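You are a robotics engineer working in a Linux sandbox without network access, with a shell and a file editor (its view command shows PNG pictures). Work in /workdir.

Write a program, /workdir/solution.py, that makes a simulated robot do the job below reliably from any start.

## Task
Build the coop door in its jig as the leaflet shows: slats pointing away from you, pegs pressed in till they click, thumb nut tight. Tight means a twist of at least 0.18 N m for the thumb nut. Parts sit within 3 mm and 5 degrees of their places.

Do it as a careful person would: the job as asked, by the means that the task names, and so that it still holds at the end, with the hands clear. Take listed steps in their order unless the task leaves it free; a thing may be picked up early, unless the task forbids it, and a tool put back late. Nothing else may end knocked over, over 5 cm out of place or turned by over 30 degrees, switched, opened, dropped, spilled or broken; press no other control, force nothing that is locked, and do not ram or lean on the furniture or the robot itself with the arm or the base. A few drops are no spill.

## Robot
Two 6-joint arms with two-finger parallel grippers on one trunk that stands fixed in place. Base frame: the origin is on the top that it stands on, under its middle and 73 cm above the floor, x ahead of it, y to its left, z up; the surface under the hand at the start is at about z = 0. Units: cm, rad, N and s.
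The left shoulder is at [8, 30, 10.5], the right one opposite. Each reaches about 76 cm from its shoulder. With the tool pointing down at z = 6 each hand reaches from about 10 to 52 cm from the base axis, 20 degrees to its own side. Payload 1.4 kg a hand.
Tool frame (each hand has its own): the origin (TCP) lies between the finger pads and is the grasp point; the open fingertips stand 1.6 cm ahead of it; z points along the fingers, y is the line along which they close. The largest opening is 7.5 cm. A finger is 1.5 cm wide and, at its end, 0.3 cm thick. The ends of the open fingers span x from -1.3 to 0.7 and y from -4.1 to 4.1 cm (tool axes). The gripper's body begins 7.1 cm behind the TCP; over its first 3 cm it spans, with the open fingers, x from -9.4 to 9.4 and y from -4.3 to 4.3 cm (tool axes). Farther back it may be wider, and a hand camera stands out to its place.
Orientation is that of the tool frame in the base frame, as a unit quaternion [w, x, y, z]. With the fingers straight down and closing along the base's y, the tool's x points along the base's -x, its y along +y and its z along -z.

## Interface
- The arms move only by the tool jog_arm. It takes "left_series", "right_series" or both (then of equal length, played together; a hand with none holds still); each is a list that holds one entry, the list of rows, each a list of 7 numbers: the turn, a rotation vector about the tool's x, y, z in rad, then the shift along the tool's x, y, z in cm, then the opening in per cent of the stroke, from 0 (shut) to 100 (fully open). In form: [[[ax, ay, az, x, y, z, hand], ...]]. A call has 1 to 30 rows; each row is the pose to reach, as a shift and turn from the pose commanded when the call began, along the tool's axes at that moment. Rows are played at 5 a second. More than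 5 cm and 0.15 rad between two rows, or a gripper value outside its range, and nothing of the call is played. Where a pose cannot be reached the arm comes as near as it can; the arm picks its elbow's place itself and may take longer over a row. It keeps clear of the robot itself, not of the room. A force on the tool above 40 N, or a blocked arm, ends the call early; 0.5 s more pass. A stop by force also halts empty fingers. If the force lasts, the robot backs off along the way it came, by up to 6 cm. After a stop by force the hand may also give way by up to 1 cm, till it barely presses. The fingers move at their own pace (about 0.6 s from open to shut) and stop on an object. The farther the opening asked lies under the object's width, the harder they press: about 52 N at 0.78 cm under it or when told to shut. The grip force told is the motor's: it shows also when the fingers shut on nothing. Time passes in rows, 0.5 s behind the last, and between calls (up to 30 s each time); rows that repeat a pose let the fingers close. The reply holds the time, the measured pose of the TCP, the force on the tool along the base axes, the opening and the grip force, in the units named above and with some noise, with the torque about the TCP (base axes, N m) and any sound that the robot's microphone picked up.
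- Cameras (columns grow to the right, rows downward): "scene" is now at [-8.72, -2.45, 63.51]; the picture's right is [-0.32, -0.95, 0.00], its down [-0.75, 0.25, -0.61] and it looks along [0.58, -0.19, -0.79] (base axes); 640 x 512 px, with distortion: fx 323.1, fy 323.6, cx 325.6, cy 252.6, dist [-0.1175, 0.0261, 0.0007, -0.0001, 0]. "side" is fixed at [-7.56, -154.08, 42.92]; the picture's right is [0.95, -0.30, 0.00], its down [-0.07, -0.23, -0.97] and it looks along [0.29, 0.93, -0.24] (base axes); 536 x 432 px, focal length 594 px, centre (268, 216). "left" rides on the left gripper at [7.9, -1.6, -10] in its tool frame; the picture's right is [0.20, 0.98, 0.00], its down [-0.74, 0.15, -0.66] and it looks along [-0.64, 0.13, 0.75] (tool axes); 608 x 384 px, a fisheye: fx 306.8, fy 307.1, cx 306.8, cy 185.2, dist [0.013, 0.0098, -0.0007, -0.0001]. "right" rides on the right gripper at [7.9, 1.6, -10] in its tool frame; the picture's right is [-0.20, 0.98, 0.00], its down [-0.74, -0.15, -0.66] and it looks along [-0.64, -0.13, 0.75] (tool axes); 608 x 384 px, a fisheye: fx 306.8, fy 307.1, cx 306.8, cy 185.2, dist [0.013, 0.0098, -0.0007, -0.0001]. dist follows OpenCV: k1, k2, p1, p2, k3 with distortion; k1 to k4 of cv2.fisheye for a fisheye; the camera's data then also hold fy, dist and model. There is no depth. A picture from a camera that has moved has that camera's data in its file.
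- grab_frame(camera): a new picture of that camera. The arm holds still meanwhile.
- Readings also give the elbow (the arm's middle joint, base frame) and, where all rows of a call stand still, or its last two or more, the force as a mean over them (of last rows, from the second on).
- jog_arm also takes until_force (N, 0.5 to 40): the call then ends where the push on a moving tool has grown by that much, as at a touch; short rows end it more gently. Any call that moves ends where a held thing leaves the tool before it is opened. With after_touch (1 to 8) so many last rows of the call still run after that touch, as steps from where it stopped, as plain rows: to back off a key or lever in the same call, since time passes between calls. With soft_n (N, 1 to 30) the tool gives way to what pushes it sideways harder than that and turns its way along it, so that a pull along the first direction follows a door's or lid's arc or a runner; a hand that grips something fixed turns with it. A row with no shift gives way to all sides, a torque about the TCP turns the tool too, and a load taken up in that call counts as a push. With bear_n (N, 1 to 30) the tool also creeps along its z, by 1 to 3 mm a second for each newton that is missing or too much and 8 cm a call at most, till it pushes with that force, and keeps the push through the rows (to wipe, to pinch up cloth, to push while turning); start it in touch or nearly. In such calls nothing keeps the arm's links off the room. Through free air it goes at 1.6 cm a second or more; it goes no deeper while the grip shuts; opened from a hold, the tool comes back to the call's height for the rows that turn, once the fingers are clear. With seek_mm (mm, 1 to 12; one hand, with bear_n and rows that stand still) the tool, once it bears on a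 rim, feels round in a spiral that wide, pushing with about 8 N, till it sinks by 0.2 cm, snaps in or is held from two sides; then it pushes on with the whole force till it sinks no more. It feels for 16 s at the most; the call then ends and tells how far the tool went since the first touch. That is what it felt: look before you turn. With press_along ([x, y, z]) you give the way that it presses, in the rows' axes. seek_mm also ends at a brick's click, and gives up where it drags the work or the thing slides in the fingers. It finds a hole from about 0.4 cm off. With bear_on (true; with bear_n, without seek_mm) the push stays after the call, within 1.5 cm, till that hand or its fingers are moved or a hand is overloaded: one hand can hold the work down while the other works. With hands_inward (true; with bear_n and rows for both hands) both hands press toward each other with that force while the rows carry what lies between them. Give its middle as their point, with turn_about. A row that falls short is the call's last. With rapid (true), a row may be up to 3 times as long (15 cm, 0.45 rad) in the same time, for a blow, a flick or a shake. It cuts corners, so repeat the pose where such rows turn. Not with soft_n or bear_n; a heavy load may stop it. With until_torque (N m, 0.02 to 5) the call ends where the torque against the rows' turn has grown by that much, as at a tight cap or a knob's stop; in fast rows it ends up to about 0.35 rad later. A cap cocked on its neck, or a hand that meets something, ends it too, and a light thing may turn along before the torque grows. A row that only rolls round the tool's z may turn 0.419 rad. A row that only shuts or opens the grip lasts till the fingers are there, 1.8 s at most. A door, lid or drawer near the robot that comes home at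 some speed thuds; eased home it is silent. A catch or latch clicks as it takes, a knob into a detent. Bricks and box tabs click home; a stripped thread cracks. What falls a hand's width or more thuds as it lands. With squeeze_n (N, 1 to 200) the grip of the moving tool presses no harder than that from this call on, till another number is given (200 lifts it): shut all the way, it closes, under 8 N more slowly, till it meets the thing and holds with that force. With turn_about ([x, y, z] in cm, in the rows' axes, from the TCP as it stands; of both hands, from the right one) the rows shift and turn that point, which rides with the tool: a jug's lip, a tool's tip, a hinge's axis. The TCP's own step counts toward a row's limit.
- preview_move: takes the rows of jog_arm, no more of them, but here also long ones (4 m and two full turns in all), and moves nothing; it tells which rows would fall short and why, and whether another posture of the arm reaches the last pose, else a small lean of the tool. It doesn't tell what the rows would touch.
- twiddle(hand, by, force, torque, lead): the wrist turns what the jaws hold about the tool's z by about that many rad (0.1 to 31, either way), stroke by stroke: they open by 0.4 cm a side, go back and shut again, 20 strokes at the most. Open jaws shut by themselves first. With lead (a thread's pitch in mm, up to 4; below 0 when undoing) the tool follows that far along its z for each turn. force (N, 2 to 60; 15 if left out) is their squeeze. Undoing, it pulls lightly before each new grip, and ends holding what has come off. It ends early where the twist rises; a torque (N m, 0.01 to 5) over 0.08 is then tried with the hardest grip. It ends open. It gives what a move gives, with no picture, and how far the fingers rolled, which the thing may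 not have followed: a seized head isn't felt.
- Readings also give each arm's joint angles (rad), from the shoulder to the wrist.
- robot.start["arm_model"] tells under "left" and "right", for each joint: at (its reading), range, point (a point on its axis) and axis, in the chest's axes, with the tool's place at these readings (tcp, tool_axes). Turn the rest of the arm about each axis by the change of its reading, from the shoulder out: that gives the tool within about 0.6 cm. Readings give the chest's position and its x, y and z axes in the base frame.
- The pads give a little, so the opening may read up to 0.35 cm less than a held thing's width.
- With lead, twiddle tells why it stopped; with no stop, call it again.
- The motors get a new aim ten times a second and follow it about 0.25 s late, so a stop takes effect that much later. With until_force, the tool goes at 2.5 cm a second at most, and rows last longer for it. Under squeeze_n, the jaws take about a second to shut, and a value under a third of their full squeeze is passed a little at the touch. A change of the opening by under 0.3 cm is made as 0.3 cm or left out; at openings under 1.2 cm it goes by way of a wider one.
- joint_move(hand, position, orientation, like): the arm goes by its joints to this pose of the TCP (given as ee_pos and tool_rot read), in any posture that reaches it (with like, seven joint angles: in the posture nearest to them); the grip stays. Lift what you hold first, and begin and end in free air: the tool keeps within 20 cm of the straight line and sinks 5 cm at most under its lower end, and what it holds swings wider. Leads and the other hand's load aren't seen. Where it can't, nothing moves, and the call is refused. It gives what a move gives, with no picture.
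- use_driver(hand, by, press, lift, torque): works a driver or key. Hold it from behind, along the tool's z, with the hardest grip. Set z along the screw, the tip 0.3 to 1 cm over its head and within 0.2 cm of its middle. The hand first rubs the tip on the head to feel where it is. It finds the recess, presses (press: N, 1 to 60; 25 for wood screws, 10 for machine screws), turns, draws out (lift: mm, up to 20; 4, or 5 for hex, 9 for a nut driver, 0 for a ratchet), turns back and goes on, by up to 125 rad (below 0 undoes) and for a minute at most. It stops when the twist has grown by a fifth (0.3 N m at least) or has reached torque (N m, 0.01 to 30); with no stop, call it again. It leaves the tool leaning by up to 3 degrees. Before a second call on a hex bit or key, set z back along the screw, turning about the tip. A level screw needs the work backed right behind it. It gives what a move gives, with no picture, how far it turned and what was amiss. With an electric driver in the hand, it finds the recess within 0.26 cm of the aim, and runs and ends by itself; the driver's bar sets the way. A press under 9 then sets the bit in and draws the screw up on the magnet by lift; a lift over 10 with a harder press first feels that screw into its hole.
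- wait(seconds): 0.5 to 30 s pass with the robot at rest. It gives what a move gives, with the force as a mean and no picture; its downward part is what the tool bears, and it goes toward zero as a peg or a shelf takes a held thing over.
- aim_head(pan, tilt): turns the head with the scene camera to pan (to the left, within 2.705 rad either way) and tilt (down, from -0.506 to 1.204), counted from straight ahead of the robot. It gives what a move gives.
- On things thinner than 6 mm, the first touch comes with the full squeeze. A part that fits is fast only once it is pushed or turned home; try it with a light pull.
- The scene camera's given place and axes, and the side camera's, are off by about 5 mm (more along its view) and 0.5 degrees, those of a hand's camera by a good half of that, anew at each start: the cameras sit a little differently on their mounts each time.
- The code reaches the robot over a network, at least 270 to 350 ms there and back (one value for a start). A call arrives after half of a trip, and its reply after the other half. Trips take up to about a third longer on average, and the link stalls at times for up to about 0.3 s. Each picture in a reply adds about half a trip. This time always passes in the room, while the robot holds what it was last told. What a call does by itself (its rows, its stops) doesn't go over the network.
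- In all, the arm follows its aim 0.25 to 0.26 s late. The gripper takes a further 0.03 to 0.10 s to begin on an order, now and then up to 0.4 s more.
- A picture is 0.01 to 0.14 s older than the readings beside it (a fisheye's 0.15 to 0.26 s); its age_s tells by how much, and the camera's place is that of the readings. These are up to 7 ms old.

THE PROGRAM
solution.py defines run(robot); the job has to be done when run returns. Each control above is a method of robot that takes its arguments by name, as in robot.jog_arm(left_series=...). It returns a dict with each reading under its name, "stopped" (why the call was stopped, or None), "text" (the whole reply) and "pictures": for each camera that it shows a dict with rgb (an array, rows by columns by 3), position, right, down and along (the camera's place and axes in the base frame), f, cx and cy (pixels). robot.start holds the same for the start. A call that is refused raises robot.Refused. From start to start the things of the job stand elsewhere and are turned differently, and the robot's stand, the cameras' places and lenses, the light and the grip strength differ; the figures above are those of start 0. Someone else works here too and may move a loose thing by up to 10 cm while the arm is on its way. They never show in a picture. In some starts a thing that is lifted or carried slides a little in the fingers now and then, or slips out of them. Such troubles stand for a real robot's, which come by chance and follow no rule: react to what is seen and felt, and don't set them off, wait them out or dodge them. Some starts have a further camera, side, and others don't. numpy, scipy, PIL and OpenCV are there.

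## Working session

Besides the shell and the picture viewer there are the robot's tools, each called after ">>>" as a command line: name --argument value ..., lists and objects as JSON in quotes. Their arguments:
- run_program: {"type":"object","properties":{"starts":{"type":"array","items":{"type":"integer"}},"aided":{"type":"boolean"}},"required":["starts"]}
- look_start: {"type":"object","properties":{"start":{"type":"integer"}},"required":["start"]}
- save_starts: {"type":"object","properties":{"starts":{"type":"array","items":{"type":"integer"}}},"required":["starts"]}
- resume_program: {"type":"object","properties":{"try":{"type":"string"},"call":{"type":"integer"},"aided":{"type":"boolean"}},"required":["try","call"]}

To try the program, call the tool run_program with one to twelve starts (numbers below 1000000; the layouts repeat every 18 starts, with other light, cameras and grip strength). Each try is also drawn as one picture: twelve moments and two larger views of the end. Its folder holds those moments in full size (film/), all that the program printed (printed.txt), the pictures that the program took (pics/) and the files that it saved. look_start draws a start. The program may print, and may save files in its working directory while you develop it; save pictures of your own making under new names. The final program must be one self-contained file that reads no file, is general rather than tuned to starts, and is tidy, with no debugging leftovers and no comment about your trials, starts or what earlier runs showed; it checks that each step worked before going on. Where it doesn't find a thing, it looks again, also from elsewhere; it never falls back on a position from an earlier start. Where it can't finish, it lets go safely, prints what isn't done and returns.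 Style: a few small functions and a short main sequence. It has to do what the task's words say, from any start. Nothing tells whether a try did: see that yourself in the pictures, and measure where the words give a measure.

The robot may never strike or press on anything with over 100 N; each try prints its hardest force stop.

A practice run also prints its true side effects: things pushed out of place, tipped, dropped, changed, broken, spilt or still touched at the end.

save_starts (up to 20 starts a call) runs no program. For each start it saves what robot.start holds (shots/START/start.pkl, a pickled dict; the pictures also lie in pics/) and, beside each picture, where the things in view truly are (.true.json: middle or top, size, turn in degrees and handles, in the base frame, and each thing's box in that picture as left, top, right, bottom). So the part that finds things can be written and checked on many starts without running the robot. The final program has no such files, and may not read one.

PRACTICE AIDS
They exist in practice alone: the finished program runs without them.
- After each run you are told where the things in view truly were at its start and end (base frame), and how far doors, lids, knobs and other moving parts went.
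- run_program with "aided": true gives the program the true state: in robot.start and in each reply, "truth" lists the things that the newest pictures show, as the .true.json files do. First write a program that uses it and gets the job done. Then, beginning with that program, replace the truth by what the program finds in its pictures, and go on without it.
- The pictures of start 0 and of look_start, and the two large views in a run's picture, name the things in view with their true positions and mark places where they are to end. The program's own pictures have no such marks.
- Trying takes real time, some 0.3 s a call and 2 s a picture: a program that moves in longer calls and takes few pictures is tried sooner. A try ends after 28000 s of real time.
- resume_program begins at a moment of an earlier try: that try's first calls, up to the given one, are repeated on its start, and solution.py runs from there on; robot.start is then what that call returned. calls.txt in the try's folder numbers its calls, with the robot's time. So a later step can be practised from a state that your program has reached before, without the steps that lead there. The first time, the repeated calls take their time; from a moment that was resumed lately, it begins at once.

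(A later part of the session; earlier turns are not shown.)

>>> run_program --starts '[9]' --aided true

```text
start 9: the program ran to its end; ended at 203 s after 73 calls; force stops 0; side effects: none; picture: runs/020_start9/film.png
truly, at the start (base frame, cm): pointed brace middle [28.2, -42.3, 0.8], turned -8.0 degrees; pointed slat middle [36.6, 5.3, 0.6], turned -87.0 degrees; pointed slat middle [28.4, 13.0, 0.6], turned -91.0 degrees; pointed slat middle [49.5, 21.3, 0.6], turned -90.0 degrees; pointed slat middle [37.5, 33.5, 0.6], turned 75.0 degrees; turn button middle [50.9, -62.9, 0.6], turned 69.0 degrees; wooden peg middle [42.7, -49.8, 0.7], turned -83.0 degrees; wooden peg middle [21.7, -68.9, 0.7], turned 156.0 degrees; wooden peg middle [36.6, -71.9, 0.7], turned 56.0 degrees; wooden peg middle [43.9, -56.9, 0.7], turned 121.0 degrees; wooden peg middle [14.8, -54.7, 0.7], turned -94.0 degrees; wooden peg middle [42.1, -75.1, 0.7], turned -156.0 degrees; wooden peg middle [38.7, -51.7, 0.7], turned 67.0 degrees; wooden peg middle [14.5, -61.1, 0.7], turned -115.0 degrees; thumb nut middle [48.4, -46.8, 0.8], turned -173.0 degrees; peg block middle [28.0, -57.5, 1.1], turned -90.0 degrees
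truly, at the end (base frame, cm): pointed brace middle [28.2, -42.3, 0.8], turned -8.0 degrees; pointed slat middle [36.6, 5.3, 0.6], turned -87.0 degrees; pointed slat middle [28.4, 13.0, 0.6], turned -91.0 degrees; pointed slat middle [49.5, 21.3, 0.6], turned -90.0 degrees; pointed slat middle [37.5, 33.5, 0.6], turned 75.0 degrees; turn button middle [50.9, -62.9, 0.6], turned 69.0 degrees; wooden peg middle [42.7, -49.8, 0.7], turned -83.0 degrees; wooden peg middle [21.7, -68.9, 0.7], turned 156.0 degrees; wooden peg middle [36.6, -71.9, 0.7], turned 56.0 degrees; wooden peg middle [43.9, -56.9, 0.7], turned 121.0 degrees; wooden peg middle [14.8, -54.7, 0.7], turned -94.0 degrees; wooden peg middle [42.1, -75.1, 0.7], turned -156.0 degrees; wooden peg middle [38.7, -51.7, 0.7], turned 67.0 degrees; wooden peg middle [14.5, -61.1, 0.7], turned -115.0 degrees; thumb nut middle [48.4, -46.8, 0.8], turned -173.0 degrees; peg block middle [28.0, -57.5, 1.1], turned -90.0 degrees
calls 73 cpu 0
```

```bash
cd /workdir; cat runs/020_start9/out.txt | cut -d']' -f2-
```

```text
 shake 1
     r  [-0.7 -0.7 -0.7 -0.6 -0.6 -0.6 -0.6 -0.6 -0.6 -0.6 -0.6]
     z  [-0.4 -0.4 -0.3 -0.3 -0.3 -0.3 -0.2 -0.2 -0.2 -0.2 -0.1]
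     j2 [-1. -1. -1. -1. -1. -1. -1. -1. -1. -1. -1.] j4 [2. 2. 2. 2. 2. 2. 2. 2. 2. 2. 2.]
 shake 1
     r  [2.5 2.6 2.6 2.6 2.6 2.6 2.7 2.7 2.7 2.7 2.7]
     z  [3.3 3.3 3.3 3.3 3.3 3.3 3.3 3.2 3.2 3.2 3.1]
     j2 [1. 1. 1. 3. 3. 3. 3. 3. 3. 3. 3.] j4 [-12. -12. -12. -14. -14. -14. -14. -14. -14. -14. -14.]
 shake 1
     r  [-1.3 -1.3 -1.4 -1.4 -1.4 -1.4 -1.4 -1.5 -1.5 -1.5 -1.5]
     z  [-1.5 -1.5 -1.5 -1.4 -1.4 -1.4 -1.3 -1.3 -1.2 -1.2 -1.1]
     j2 [-1. -3. -3. -3. -3. -3. -3. -3. -3. -3. -4.] j4 [7. 7. 7. 7. 7. 7. 9. 9. 9. 9. 9.]
 shake 1
     r  [-2.6 -0.7  1.3 -2.9 -0.9  0.2  0.3 -0.9  1.3  1.5  0.9]
     z  [-3.9 -1.2  2.4 -4.  -1.1  0.8  0.8 -1.   2.4  2.7  1.8]
     j2 [ 1.  3.  3. -1. -1. -1. -1. -1.  1. -1. -1.] j4 [  9.  -2. -12.  12.   3.  -2.  -2.   3.  -9.  -9.  -5.]
 shake 1
     r  [-0.2 -1.2 -1.5 -0.5 -2.6 -2.3  0.5  2.2  0.1  0.8  0.9]
     z  [-0.8 -2.7 -2.4 -0.6 -4.  -4.2  0.2  2.5 -0.4 -0.4  1.5]
     j2 [ 4.  3. -3.  4. -1. -1.  1.  3.  4.  4.  3.] j4 [ -7.   3.  10.  -9.  14.  12.  -4. -12.  -9.  -7.  -9.]
 shake 2
     r  [ 0.8 -1.7 -1.8 -2.  -0.5 -0.1  2.3  1.7 -1.1  0.8  3.1]
     z  [ 1.1 -1.5 -3.7 -3.9 -1.4 -0.   4.   1.6 -3.6  0.1  3.8]
     j2 [ 1. -3.  1.  3.  1. -6.  1.  1.  4.  3.  1.] j4 [ -4.   7.   9.   3.   2.  10. -16.  -5.  -0.  -7. -12.]
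```

```bash
cd /workdir && wc -l src/*.py dev/*.py && cat src/10_geo.py src/15_things.py src/20_view.py
```

```text
    79 src/10_geo.py
    60 src/15_things.py
    78 src/20_view.py
    29 src/25_hand.py
   175 src/30_arm.py
   126 src/40_calib.py
   163 src/50_find.py
   155 src/60_plan.py
   169 src/70_bench.py
   133 src/75_carry.py
   216 src/80_steps.py
    24 src/90_main.py
    19 dev/a1.py
    15 dev/a10.py
    46 dev/a2.py
    26 dev/a3.py
    15 dev/a4.py
    16 dev/a5.py
    24 dev/a6.py
    51 dev/a7.py
    37 dev/a8.py
     7 dev/a9.py
     7 dev/b1.py
    12 dev/b2.py
    32 dev/bot0.py
    40 dev/cam0.py
    17 dev/e1.py
    12 dev/e2.py
    16 dev/e3.py
    42 dev/e4.py
    42 dev/e5.py
    35 dev/e6.py
    22 dev/e7.py
    19 dev/e8.py
     2 dev/ed.py
    27 dev/fake.py
     5 dev/fake2.py
    30 dev/gen4.py
    28 dev/holes0.py
    42 dev/kin0.py
    51 dev/lib.py
    11 dev/mont.py
    16 dev/rs.py
    28 dev/tail.py
    40 dev/x1.py
    20 dev/x2.py
    14 dev/x3.py
     5 dev/x4.py
    17 dev/x5.py
    33 dev/x_common.py
  2328 total
"""Builds the coop door in its jig: brace, four slats, eight pegs, turn button, thumb nut.

Lengths are in cm, headings and tilts in degrees, poses are 4 x 4 matrices in the base frame.
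"""
import cv2
import numpy as np
from scipy import ndimage
from scipy.optimize import least_squares
from scipy.spatial.transform import Rotation

inv, norm = np.linalg.inv, np.linalg.norm


class Trouble(Exception):
    """A step can't be finished."""


class Lost(Exception):
    """A step has to begin anew: its part has left the hand or won't go in, or the arm's way is barred."""


# ---------------------------------------------------------------- geometry

def pose(shift=(0, 0, 0), turn=(0, 0, 0)):
    """Pose (or array of poses) from a shift and a rotation vector."""
    shift, turn = np.broadcast_arrays(np.asarray(shift, float), np.asarray(turn, float))
    M = np.zeros(shift.shape[:-1] + (4, 4))
    M[..., :3, :3] = Rotation.from_rotvec(turn.reshape(-1, 3).copy()).as_matrix().reshape(M[..., :3, :3].shape)
    M[..., :3, 3], M[..., 3, 3] = shift, 1
    return M


def from_axes(axes, place):
    u, _, vt = np.linalg.svd(np.transpose(axes))
    M = pose(place)
    M[:3, :3] = u @ vt
    return M


def twist(M):
    """Rotation vector and shift of a pose, as six numbers."""
    return np.concatenate([Rotation.from_matrix(M[..., :3, :3]).as_rotvec(), M[..., :3, 3]], -1)


def about(axis, degrees):
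    return pose(turn=np.radians(degrees)[..., None] * np.eye(3)[axis])


def flat(x, y, z=0.0, yaw=0.0):
    return pose(np.stack(np.broadcast_arrays(x, y, z), -1)) @ about(2, np.asarray(yaw, float))


def tool(x, y, z, yaw=0.0, tilt=0.0):
    """Tool pose. Yaw is the heading from the hand's camera to its fingers; tilt swings them that way."""
    return flat(x, y, z, yaw) @ about(1, 180.0 - np.asarray(tilt, float))


def up(height):
    return flat(0, 0, height)


def carry(M, points):
    """Points moved by a pose (or by each of an array of poses)."""
    return np.asarray(points, float) @ np.swapaxes(M[..., :3, :3], -1, -2) + M[..., None, :3, 3]


def heading(M):
    return np.degrees(np.arctan2(M[..., 1, 0], M[..., 0, 0]))


def wrap(degrees, period=360):
    return (degrees + period / 2) % period - period / 2


def combos(*values):
    """Every combination of the values, as one flat array for each."""
    return [a.ravel().astype(float) for a in np.meshgrid(*values, indexing="ij")]


# ---------------------------------------------------------------- the things, each in its own axes as it lies

def prism(outline, low, high):
    return np.array([[x, y, z] for z in (low, high) for x, y in outline], float)


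def box(xs, ys, zs):
    return np.array([[x, y, z] for x in xs for y in ys for z in zs], float)


def circle(radius, corners=16):
    return radius * np.stack([f(np.arange(corners) * 2 * np.pi / corners) for f in (np.cos, np.sin)], 1)


def ramp(value, none, full):
    return np.clip((value - none) / (full - none), 0, 1)


class Kind:
    """A kind of thing: its convex pieces, its holes, and its tones beyond the table's (typical ones, and a test)."""

    def __init__(self, name, pieces, tones, likeness, period=180, holes=()):
        self.name, self.pieces, self.likeness, self.period = name, pieces, likeness, period
        self.tones, self.holes = np.array(tones, np.float32), np.reshape(holes, (-1, 3))
        self.points = np.concatenate(pieces)
        self.length, self.width, self.height = np.ptp(self.points, axis=0)


TABLE, WALL = np.array([[-4, -79], [74, 42]]), 44.5
FRAME_TOP, SLAT_THICK, BLOCK_TOP, NUT_THICK = 3.4, 1.2, 2.2, 1.6
DOOR_TOP, BRACE_SEAT, BOSS_TOP, STUD_TOP = FRAME_TOP + SLAT_THICK, 1.8, 4.7, 7.4
GROOVES = 6.2 * (np.arange(4) - 1.5)
HOLES = np.array([[x, y, FRAME_TOP] for x in (9.5, -9.5) for y in GROOVES])
STUD = (0, -14)
JIG = [box((-13.8, 13.8), (-18.3, 18.3), (0, 3)), box((-16.7, -13), (-18.3, 18.3), (0, 1.3)),
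       box((-15.7, -14), (-14.5, 14.5), (0, 4.3)), box((-11.5, 11.5), (-16, 16), (0, 3.7)),
       box((-7, 7), (13, 16.6), (0, 4.8)), box((-1.3, 1.3), (-15.3, -12.7), (0, BOSS_TOP)),
       box((-0.3, 0.3), (-14.3, -13.7), (0, STUD_TOP))]
LEAFLET, LEAFLET_LEAN = box((0, 8), (-21.3, 21.3), (0, 30)), 25.0

# An upright peg has its tip at the origin. A lying one rests on its head's rim and on its shank, tip ahead.
UPRIGHT_PEG = [prism(circle(0.8), 2.6, 3.8), np.r_[prism(circle(0.4), 0.6, 2.6), prism(circle(0.22), 0, 0.01)]]
PEG_LYING = flat(1.87, 0, 0.29) @ about(1, -79.0)

BRACE = Kind("brace", [prism([(-14.05, 0), (-13.05, 1.6), (11.5, 1.6), (14.05, 0), (13.05, -1.6), (-11.5, -1.6)], 0, 1.6)], (0, 0, 0.08),
             lambda light, red, yellow: ramp(yellow - red, 0.02, 0.06) * ramp(yellow, 0.34, 0.26) * ramp(red, -0.25, -0.15))
SLAT = Kind("slat", [prism([(-14, -2.4), (-14, 2.4), (11.76, 2.4), (14.16, 0), (11.76, -2.4)], 0, SLAT_THICK)], (0, 0.08, 0.47),
            lambda light, red, yellow: ramp(yellow - abs(red), 0.17, 0.3), 360, [(-9.5, 0, SLAT_THICK), (9.5, 0, SLAT_THICK)])
PEG = Kind("peg", [carry(PEG_LYING, piece) for piece in UPRIGHT_PEG], (0, 0.115, 0.06),
           lambda light, red, yellow: ramp(red, 0.04, 0.09) * ramp(red, 0.34, 0.26) * ramp(yellow, 0.3, 0.2), 360)
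BUTTON = Kind("turn button", [box((-3.4, 3.4), (-1, 1), (0, 1.2))], (0, -0.7, 0.14),
              lambda light, red, yellow: ramp(red, -0.25, -0.4), 180, [(0, 0, 1.2)])
NUT = Kind("thumb nut", [prism(circle(1.4, 8), 0, NUT_THICK)], (-0.7, -0.11, -0.19),
           lambda light, red, yellow: ramp(light, -0.1, -0.3) * ramp(red + yellow + 0.15 * np.minimum(light + 0.8, 0), -0.1, -0.2)
           * ramp(red, -0.5, -0.35), 45, [(0, 0, NUT_THICK)])
BLOCK = Kind("peg block", [box((-7.7, 7.7), (-4.25, 4.25), (0, BLOCK_TOP))], (0, -0.04, -0.09),
             lambda light, red, yellow: ramp(red + yellow, -0.04, -0.09) * ramp(red + yellow, -0.28, -0.2))
KINDS = [BRACE, SLAT, PEG, BUTTON, NUT, BLOCK]


# ---------------------------------------------------------------- pictures

class View:
    """A picture with its lens and pose. Its tones are brightness, red/green and green/blue, all as logs."""

    def __init__(self, picture):
        self.rgb = np.asarray(picture["rgb"], np.float32)
        self.pose = from_axes([picture["right"], picture["down"], picture["along"]], picture["position"])
        self.focal = np.array([picture["f"], picture.get("fy", picture["f"])])
        self.centre = np.array([picture["cx"], picture["cy"]])
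        self.dist = np.r_[picture.get("dist", []), np.zeros(5)]
        self.fisheye = picture.get("model") == "fisheye"
        logs = np.log(cv2.GaussianBlur(self.rgb, (0, 0), 0.7) + 4)
        self.tones = np.dstack([logs.mean(2), logs[..., 0] - logs[..., 1], logs[..., 1] - logs[..., 2]])
        self.clear = np.ones(self.rgb.shape[:2], np.float32)

    def bend(self, d):
        """The lens' distortion of ideal picture coordinates."""
        k, r2 = self.dist, (d * d).sum(-1, keepdims=True)
        if self.fisheye:
            return d * (1 + r2 * (k[0] + r2 * (k[1] + r2 * (k[2] + r2 * k[3]))))
        p, r2 = k[[3, 2]], np.minimum(r2, 3)
        return d * (1 + r2 * (k[0] + r2 * (k[1] + r2 * k[4])) + 2 * (d @ p)[..., None]) + p * r2

    def project(self, local):
        """Pixels of points given in the camera's own axes."""
        side = np.maximum(norm(local[..., :2], axis=-1), 1e-9)
        scale = np.arctan2(side, local[..., 2]) / side if self.fisheye else 1 / np.maximum(local[..., 2], 1e-3)
        return self.bend(local[..., :2] * scale[..., None]) * self.focal + self.centre

    def pixel(self, points):
        return self.project((np.asarray(points, float) - self.pose[:3, 3]) @ self.pose[:3, :3])

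    def ray(self, pixels):
        """Directions of pixels in the camera's own axes."""
        seen = (np.asarray(pixels, float) - self.centre) / self.focal
        d = seen.copy()
        for _ in range(20):
            d += seen - self.bend(d)
        r = np.maximum(norm(d, axis=-1, keepdims=True), 1e-9)
        angle = r if self.fisheye else np.arctan(r)
        return np.concatenate([d / r * np.sin(angle), np.cos(angle)], -1)

    def ground(self, pixels, height):
        """Where the pixels' rays meet a level plane."""
        way = self.ray(pixels) @ self.pose[:3, :3].T
        return self.pose[:3, 3] + way * ((height - self.pose[2, 3]) / np.minimum(way[..., 2], -0.05))[..., None]

    def sample(self, pixels):
        """Tones at a 2-d array of pixels, and whether each is in clear view."""
        u, v = np.moveaxis(pixels, -1, 0).astype(np.float32)
        return (cv2.remap(self.tones, u, v, cv2.INTER_LINEAR, borderMode=cv2.BORDER_REPLICATE),
                cv2.remap(self.clear, u, v, cv2.INTER_LINEAR) > 0.99)

    def plan(self, low, high, height, step):
        """The view from above of a level rectangle: its points, tones and clear part (rows run along x)."""
        x, y = np.meshgrid(*[np.arange(a, b, step) for a, b in zip(low[:2], high[:2])], indexing="ij")
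        points = np.dstack([x, y, np.full_like(x, height)])
        return (points, *self.sample(self.pixel(points)))

    def balance(self, tone):
        """Makes the tones count from the table's: its given colour, and its brightness in this picture."""
        self.tones -= tone
        _, tones, clear = self.plan(*TABLE, 0, 0.7)
        plain = clear & (np.abs(tones[..., 1:]).max(-1) < 0.03)
        self.tones[..., 0] -= np.median(tones[plain, 0] if plain.sum() > 50 else self.tones[..., 0])

    def hide(self, points, margin=2):
        """Marks what lies behind the convex hull of these points as out of view."""
        points = np.asarray(points)
        local = carry(inv(self.pose), (points[:, None] + np.linspace(0, 1, 5)[:, None, None, None] * (points - points[:, None])).reshape(-1, 3))
        local = local[local[:, 2] > (0.05 if self.fisheye else 0.4) * norm(local, axis=1)]
        if len(local):
            hull = cv2.convexHull(np.int32(self.project(local)))
            cv2.fillConvexPoly(self.clear, hull, 0)
            cv2.polylines(self.clear, [hull], True, 0, 2 * margin)
```

```bash
cd /workdir && cat src/25_hand.py src/30_arm.py src/40_calib.py
```

```text
# ---------------------------------------------------------------- the hand's shape, in the tool frame

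# Cuts through a finger: z, and there its ends along x and its thickness.
FINGER = np.array([[1.6, -0.3, 0.7, 0.25], [0.8, -0.95, 0.7, 0.35], [0, -1.5, 0.7, 0.47], [-1.3, -2.4, 0.7, 0.72],
                   [-2.4, -3.6, 0.7, 1.15], [-3.5, -5.5, 0.7, 1.6], [-4.3, -7.3, 0.7, 1.9], [-5.2, -9.4, 0.7, 2.3],
                   [-7, -9.4, 0.7, 2.4]])
PAD = np.array([0.15, 0, 1.12])      # the middle of the pads' ends
# Balls (middle, radius) round the gripper's body and its camera's stalk.
BODY = np.array([[-4.4, 0, -10.5, 4.5], [-4.4, 0, -15, 3.8], [-0.5, 0, -9.5, 3], [-7, 0, -9, 3], [4, 0, -10.7, 1.8]])


def finger_points(opening, across=2):
    """Points on both fingers, by finger and cut."""
    return np.array([[[[x, side * (opening / 2 + y), z] for x in np.linspace(back, front, across) for y in (0, thick)]
                      for z, back, front, thick in FINGER] for side in (-1, 1)])


def hide_hand(view, hand, opening):
    for finger in finger_points(opening):
        for cuts in (finger[:4], finger[3:]):
            view.hide(carry(hand, cuts.reshape(-1, 3)))
    view.clear[int(0.8 * len(view.clear)):] = 0


def pinch(x, y, z, yaw=0.0, tilt=0.0):
    """The tool pose that has the pads' ends at this point."""
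    return tool(x, y, z, yaw, tilt) @ pose(-PAD)


# ---------------------------------------------------------------- arms

JOINTS = [0, 1, 3, 4, 5, 6]
FRICTION = np.array([2.5, 4, 3, 7, 7, 10]) * 1e-3      # how far each joint trails its aim, rad
SHAKE = np.r_[np.repeat(np.linspace(2.2, 0.6, 8) * np.resize([1, -1], 8), 2), 0, 0]
# What an arm's readings are off by, as typical sizes: joint zeros, sag per N m, stand, camera mount, play.
ZEROS, SAG, STAND, MOUNT, PLAY = (slice(i, i + 6) for i in range(0, 30, 6))
SPREAD = np.r_[0.012, 0.02, 0.02, 0.04, 0.04, 0.05, 1e-6, 0.001, 0.001, 0.01, 0.01, 0.005, 2, 2, 0.8, 0.015, 0.015, 1e-6,
               [0.25] * 3, [0.005] * 3, [1e-6] * 3, [0.002] * 3]


class Arm:
    """One arm, driven in true poses by way of its fitted errors."""

    def __init__(self, robot, side):
        self.robot, self.side, self.reply = robot, side, robot.start
        model, chest = robot.start["arm_model"][side], np.array(robot.start["chest position"])
        self.zero, self.limits = np.array(model["at"])[JOINTS], np.array(model["range"])[JOINTS].T
        self.points, self.axes = np.array(model["point"])[JOINTS] + chest, np.array(model["axis"])[JOINTS]
        self.axes /= norm(self.axes, axis=1, keepdims=True)
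        self.home = from_axes(model["tool_axes"], model["tcp"] + chest)
        self.base = self.points[0]
        self.lens = View(robot.start["pictures"][side])
        self.mount = inv(self.reading()) @ self.lens.pose
        hide_hand(self.lens, self.reading(), 7.5)
        self.errors = np.zeros(len(SPREAD))
        self.q = self.joints(self.reading(), self.zero)      # the joint angles last aimed at
        self.opening, self.tone, self.sounds = 7.5, None, ""
        self.barred = np.zeros((0, 6))      # joint angles at which it was stopped in free air

    def read(self, name):
        return self.reply[f"{self.side}_{name}"]

    def reading(self):
        return pose(self.read("ee_pos"), Rotation.from_quat(np.roll(self.read("tool_rot"), -1)).as_rotvec())

    def chain(self, q):
        """Tool pose, joint places and joint axes of the ideal arm."""
        M, places, axes = np.eye(4), [], []
        for i, (point, axis) in enumerate(zip(self.points, self.axes)):
            link = pose(turn=(q[..., i] - self.zero[i])[..., None] * axis)
            link[..., :3, 3] = point - link[..., :3, :3] @ point
            M = M @ link
            places.append(M[..., :3, :3] @ point + M[..., :3, 3])
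            axes.append(M[..., :3, :3] @ axis)
        return M @ self.home, np.stack(places, -2), np.stack(axes, -2)

    def joints(self, goal, q, rounds=4):
        """Joint angles that bring the ideal arm nearest to the goal, starting from q."""
        q = np.broadcast_to(q, goal.shape[:-2] + (6,))
        for _ in range(rounds):
            M, places, axes = self.chain(q)
            turn = np.cross(M[..., :3, :3], goal[..., :3, :3], axis=-2).sum(-1) / 2
            miss = np.concatenate([goal[..., :3, 3] - M[..., :3, 3], 20 * turn], -1)
            rates = np.concatenate([np.cross(axes, M[..., None, :3, 3] - places), 20 * axes], -1)
            step = np.linalg.solve(rates @ np.swapaxes(rates, -1, -2) + 0.2 * np.eye(6), rates @ miss[..., None])[..., 0]
            step /= np.maximum(1, np.abs(step).max(-1, keepdims=True) / 0.5)
            q = np.clip(q + step, self.limits[0] + 0.03, self.limits[1] - 0.03)
        return q

    def weight(self, q):
        """The torque of the arm's own weight at each joint, N m."""
        M, places, axes = self.chain(q)
        lumps = [(1, 1.3, places[..., 1:3, :].mean(-2)), (2, 0.9, places[..., 2:4, :].mean(-2)),
                 (3, 0.47, places[..., 4, :]), (4, 0.37, places[..., 5, :]), (5, 0.75, carry(M, [[-2, 0, -9]])[..., 0, :])]
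        return sum((np.arange(6) <= last) * (axes * np.cross(at[..., None, :] - places, [0, 0, -0.098 * mass])).sum(-1)
                   for last, mass, at in lumps)

    def stand(self, errors):
        return pose(self.base + errors[STAND][:3], errors[STAND][3:]) @ pose(-self.base)

    def true(self, q, errors=None, weight=None):
        """Where the tool really is at these joint readings."""
        errors = self.errors if errors is None else errors
        weight = self.weight(q) if weight is None else weight
        return self.stand(errors) @ self.chain(q + errors[ZEROS] + errors[SAG] * weight + errors[PLAY] * np.tanh(weight / 0.05))[0]

    def eye(self, errors=None):
        """The hand camera's pose in the tool frame."""
        errors = self.errors if errors is None else errors
        return self.mount @ pose(errors[MOUNT][:3], errors[MOUNT][3:])

    def solve(self, goal, q=None):
        """Joint readings that truly bring the tool to the goal, and whether they do."""
        if q is None:
            way = goal[..., :2, 3] - 18 * goal[..., :2, 2] - self.base[:2]
            bearing = np.arctan2(way[..., 1], way[..., 0])
            roll = np.radians(wrap(np.degrees(bearing - np.arctan2(-goal[..., 0, 1], goal[..., 1, 1]))))
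            mirror = self.axes[0, 2]
            q = np.stack(np.broadcast_arrays(mirror * bearing, 0.4, 1.3, 0.9, 1.57, mirror * np.clip(roll, -1.9, 1.9)), -1)
        for rounds in (6, 6, 3):
            q = self.joints(goal @ inv(self.true(q)) @ self.chain(q)[0], q, rounds)
        return q, np.abs((self.true(q) - goal) * [20, 20, 20, 1]).max((-1, -2)) < 0.03

    def aim(self):
        """The true pose last aimed at."""
        return self.true(self.q)

    def where(self):
        """The true pose by the last reading."""
        return self.true(self.joints(self.reading(), self.q))

    def play(self, rows, **options):
        """Runs rows of joint angles. False if the arm was stopped on the way."""
        for first in range(0, len(rows), 30):
            part = np.array(rows[first:first + 30])
            steps = twist(inv(self.chain(self.q)[0]) @ self.chain(part)[0])
            series = np.c_[steps, np.full(len(part), self.opening / 7.5 * 100)].tolist()
            self.q = part[-1]
            self.reply = self.robot.jog_arm(**{self.side + "_series": [series]}, **options)
            self.sounds += str(self.reply.get("heard", ""))
            if self.reply["stopped"] or "out of reach" in self.reply["text"]:
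                self.sync()
                if "left the tool" in str(self.reply["stopped"]):
                    raise Lost
                return False
        return True

    def sync(self):
        self.q = self.joints(self.reading(), self.q, 8)

    def rows(self, waypoints, pace):
        """Rows from the present aim through joint waypoints, at most pace cm apart."""
        rows = [self.q]
        for q in waypoints:
            step = np.diff(self.chain(np.linspace(rows[-1], q, 9))[0], axis=0)
            need = max(norm(step[:, :3, 3], axis=1).max() / pace, norm(step[:, :3, :3], axis=(1, 2)).max() / 0.17)
            rows += list(np.linspace(rows[-1], q, int(8 * need) + 2)[1:])
        return rows[1:]

    def shake(self, q, size=1.0):
        """Rows that rock the joints about q, less and less, so that friction leaves them there."""
        return list(q + size * SHAKE[:, None] * FRICTION * [1, 1, -1, 1, 1, 1])

    def follow(self, waypoints, pace=3.0, settle=False):
        """Goes through joint waypoints in free air."""
        rows = self.rows(waypoints, pace)
        if not self.play(rows + (self.shake(rows[-1]) if settle else rows[-1:])):
            return False
        if settle:
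            self.sync()
        return True

    def line(self, goal):
        """Joint waypoints of the straight way to the goal."""
        begin = self.aim()
        whole = twist(inv(begin) @ goal)
        parts = np.linspace(0, 1, int(max(norm(whole[3:]) / 3, norm(whole[:3]) / 0.12)) + 2)[1:, None]
        return list(self.solve(begin @ pose(parts * whole[3:], parts * whole[:3]), self.q)[0])

    def move(self, goal, pace=3.0, settle=False):
        return self.follow(self.line(goal), pace, settle)

    def settle(self, goal, pace=1.5, within=0.1):
        """Comes to rest at the goal, in free air. Returns how far off it is."""
        for _ in range(2):
            self.move(goal, pace, True)
            off = norm((self.where() - goal)[:3, 3])
            if not within < off < 0.6:
                break
        return off

    def grip(self, opening, **options):
        self.opening = opening
        self.play([self.q] * 5, **options)
        return self.read("gripper_width")

    def snap(self):
        """A picture of the hand's camera, with its true pose and the joint readings that go with it."""
        view = View(self.robot.grab_frame(camera=self.side)["pictures"][self.side])
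        view.q = self.joints(view.pose @ inv(self.mount), self.q)
        view.pose = self.true(view.q) @ self.eye()
        return view


# ---------------------------------------------------------------- measuring the arms' errors

FINGERTIPS = np.array([[0.6, -3.92, 1.45], [0.6, 3.92, 1.45]])


def table_tone(view):
    """The commonest colour on the table top."""
    _, tones, clear = view.plan(*TABLE, 0, 0.7)
    bins = np.arange(0.04, 0.45, 0.005)
    count = ndimage.gaussian_filter(np.histogram2d(*tones[clear][:, 1:].T, bins=[bins, bins])[0], 3, mode="constant")
    return np.r_[0, bins[list(np.unravel_index(count.argmax(), count.shape))]].astype(np.float32)


def surface_height(ring):
    """The height of the surface with these tones, or None if it is no plain, known one."""
    light, red, yellow = np.median(ring, 0)
    if (np.ptp(np.percentile(ring, [4, 96], axis=0), axis=0) > [0.45, 0.2, 0.3]).any():
        return None
    for height, fits in ((FRAME_TOP, red > 0.3), (SLAT_THICK, yellow > 0.3 and 0 < red < 0.2),
                         (BLOCK_TOP, -0.08 < red < -0.02 and -0.14 < yellow < -0.05 and light > -0.3),
                         (0.0, max(abs(red), abs(yellow)) < 0.05)):
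        if fits:
            return height


def find_dots(view, middle, reach=24, step=0.08):
    """Holes and knots: their pixels, and the heights of the surfaces they lie in."""
    points, tones, clear = view.plan(middle - reach, middle + reach, middle[2], step)
    eye = view.pose[:3, 3]
    clear &= norm(points[..., :2] - eye[:2], axis=2) < 1.9 * (eye[2] - middle[2])
    light = np.ascontiguousarray(tones[..., 0])
    depth = cv2.morphologyEx(light, cv2.MORPH_BLACKHAT, np.ones((int(1.6 / step) | 1,) * 2, np.uint8))
    labels = ndimage.label((depth > 0.3) & (depth > 0.45 * ndimage.maximum_filter(depth, int(0.9 / step))))[0]
    dots, pad = [], int(0.5 / step)
    for number, box in enumerate(ndimage.find_objects(labels), 1):
        sizes = [(s.stop - s.start) * step for s in box]
        box = tuple(slice(max(s.start - pad, 0), s.stop + pad) for s in box)
        if not (0.25 < min(sizes) and max(sizes) < min(1.4, 1.5 * min(sizes)) and clear[box].all()):
            continue
        away = ndimage.distance_transform_edt(labels[box] != number) * step
        ring = tones[box][(away > 0.25) & (away < 0.45)]
        height = surface_height(ring) if depth[box][away == 0].max() > 0.45 else None
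        if height is not None:
            dark = np.clip(1 - np.exp(light[box] - np.median(ring[:, 0])) - 0.15, 0, 0.4) * (away < 0.2)
            if dark.any():
                dots.append([*view.pixel((points[box] * dark[..., None]).sum((0, 1)) / dark.sum()), height])
    return np.reshape(dots, (-1, 3))


def match_dots(seen, known, reach, near):
    """For each seen dot the index of the known one (or -1), after the common shift that pairs the most."""
    if not len(seen):
        return np.zeros(0, int)
    gaps = (known - seen[:, None]) * [1, 1, 50]
    shifts = np.r_[np.zeros((1, 3)), gaps[norm(gaps, axis=2) < reach]]
    misses = norm(gaps - shifts[:, None, None], axis=3)
    best = misses[(np.minimum(misses.min(2), near).sum(1) + 0.15 * norm(shifts, axis=1)).argmin()]
    return np.where(best.min(1) < near, best.argmin(1), -1)


def find_fingertips(arm, views):
    """The pixels of the open fingers' ends, from what stays dark in all the views."""
    light = np.percentile([view.rgb.mean(2) for view in views], 75, axis=0)
    tips = []
    for u, v in views[0].project(carry(inv(arm.mount), FINGERTIPS)).astype(int):
        patch = cv2.resize(light[v - 22:v + 23, u - 22:u + 23], None, fx=5, fy=5, interpolation=cv2.INTER_CUBIC)
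        labels = ndimage.label(patch < (np.median(patch[:25]) + np.percentile(patch[-25:], 10)) / 2)[0]
        rows, columns = np.nonzero(labels == np.bincount(labels[labels > 0]).argmax())
        tips.append([u - 22.4 + columns[rows < rows.min() + 10].mean() / 5, v - 22.4 + rows.min() / 5])
    return np.array(tips)


def fit_errors(arm, views, sights, marks, anchors, tips):
    """Fits the arm's errors so that all sights (view, mark, pixel) of each mark agree. Returns the misses in pixels.

    The first marks are also drawn to their anchors (x, y, doubt).
    """
    which, mark, pixels = sights[:, 0].astype(int), sights[:, 1].astype(int), sights[:, 2:]
    q, lens = np.array([view.q for view in views]), views[0]
    weight, rays, seen, trust = arm.weight(q), lens.ray(pixels), np.unique(mark), np.ones(len(sights))
    tied = seen[seen < len(anchors)]

    def misses(errors):
        eyes = (arm.true(q, errors, weight) @ arm.eye(errors))[which]
        way = np.einsum("nij,nj->ni", eyes[:, :3, :3], rays)
        far = (marks[mark, 2] - eyes[:, 2, 3]) / way[:, 2]
        share = trust / far ** 4
        for axis in (0, 1):
            spots = eyes[:, axis, 3] + far * way[:, axis]
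            marks[seen, axis] = np.bincount(mark, share * spots)[seen] / np.bincount(mark, share)[seen]
        return lens.project(np.einsum("nji,nj->ni", eyes[:, :3, :3], marks[mark] - eyes[:, :3, 3])) - pixels

    def residuals(x):
        dots = misses(x * SPREAD) * np.sqrt(trust)[:, None]
        ties = (marks[tied, :2] - anchors[tied, :2]) / anchors[tied, 2:] * np.sqrt(np.minimum(np.bincount(mark, trust)[tied], 1))[:, None]
        fingers = lens.project(carry(inv(arm.eye(x * SPREAD)), FINGERTIPS)) - tips
        return np.r_[dots.ravel() / 0.7, ties.ravel(), fingers.ravel() / 0.7, x]

    for scale in (6, 2, 1.2):
        arm.errors = SPREAD * least_squares(residuals, arm.errors / SPREAD, max_nfev=3).x
        trust = 1 / (1 + (norm(misses(arm.errors), axis=1) / scale) ** 2)
    return norm(misses(arm.errors), axis=1)


def calibrate(arm, views, holes, doubt):
    """Fits the arm's errors to the dots in its views, taking them in one by one. The first ones show the known holes."""
    marks, sights, tips = holes.copy(), np.zeros((0, 4)), find_fingertips(arm, views)
    anchors, misses = np.c_[holes[:, :2], np.full(len(holes), doubt)], np.zeros(0)
    for number, view in enumerate(views):
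        view.pose = arm.true(view.q) @ arm.eye()
        dots = find_dots(view, view.ground(view.centre - [0, 70], SLAT_THICK))
        dots = dots[(dots[:, 2] != FRAME_TOP) | (holes[0, 2] == FRAME_TOP)]
        seen = view.ground(dots[:, :2], dots[:, 2])
        pairs = match_dots(seen, marks, *((5.0, 1.7) if len(sights) < 8 else (2.0, 0.8 + doubt)))
        for dot, place, mark in zip(dots, seen, pairs):
            if mark < 0 and dot[2] != FRAME_TOP:
                mark, marks = len(marks), np.r_[marks, [place]]
            if mark >= 0:
                sights = np.r_[sights, [[number, mark, *dot[:2]]]]
        if len(sights) > 2:
            misses = fit_errors(arm, views, sights, marks, anchors, tips)
    for view in views:
        view.pose = arm.true(view.q) @ arm.eye()
    print('   calib', arm.side, len(misses), np.percentile(misses, [50, 90]), np.degrees(arm.errors[:6]), arm.errors[12:15])      # DEV
```

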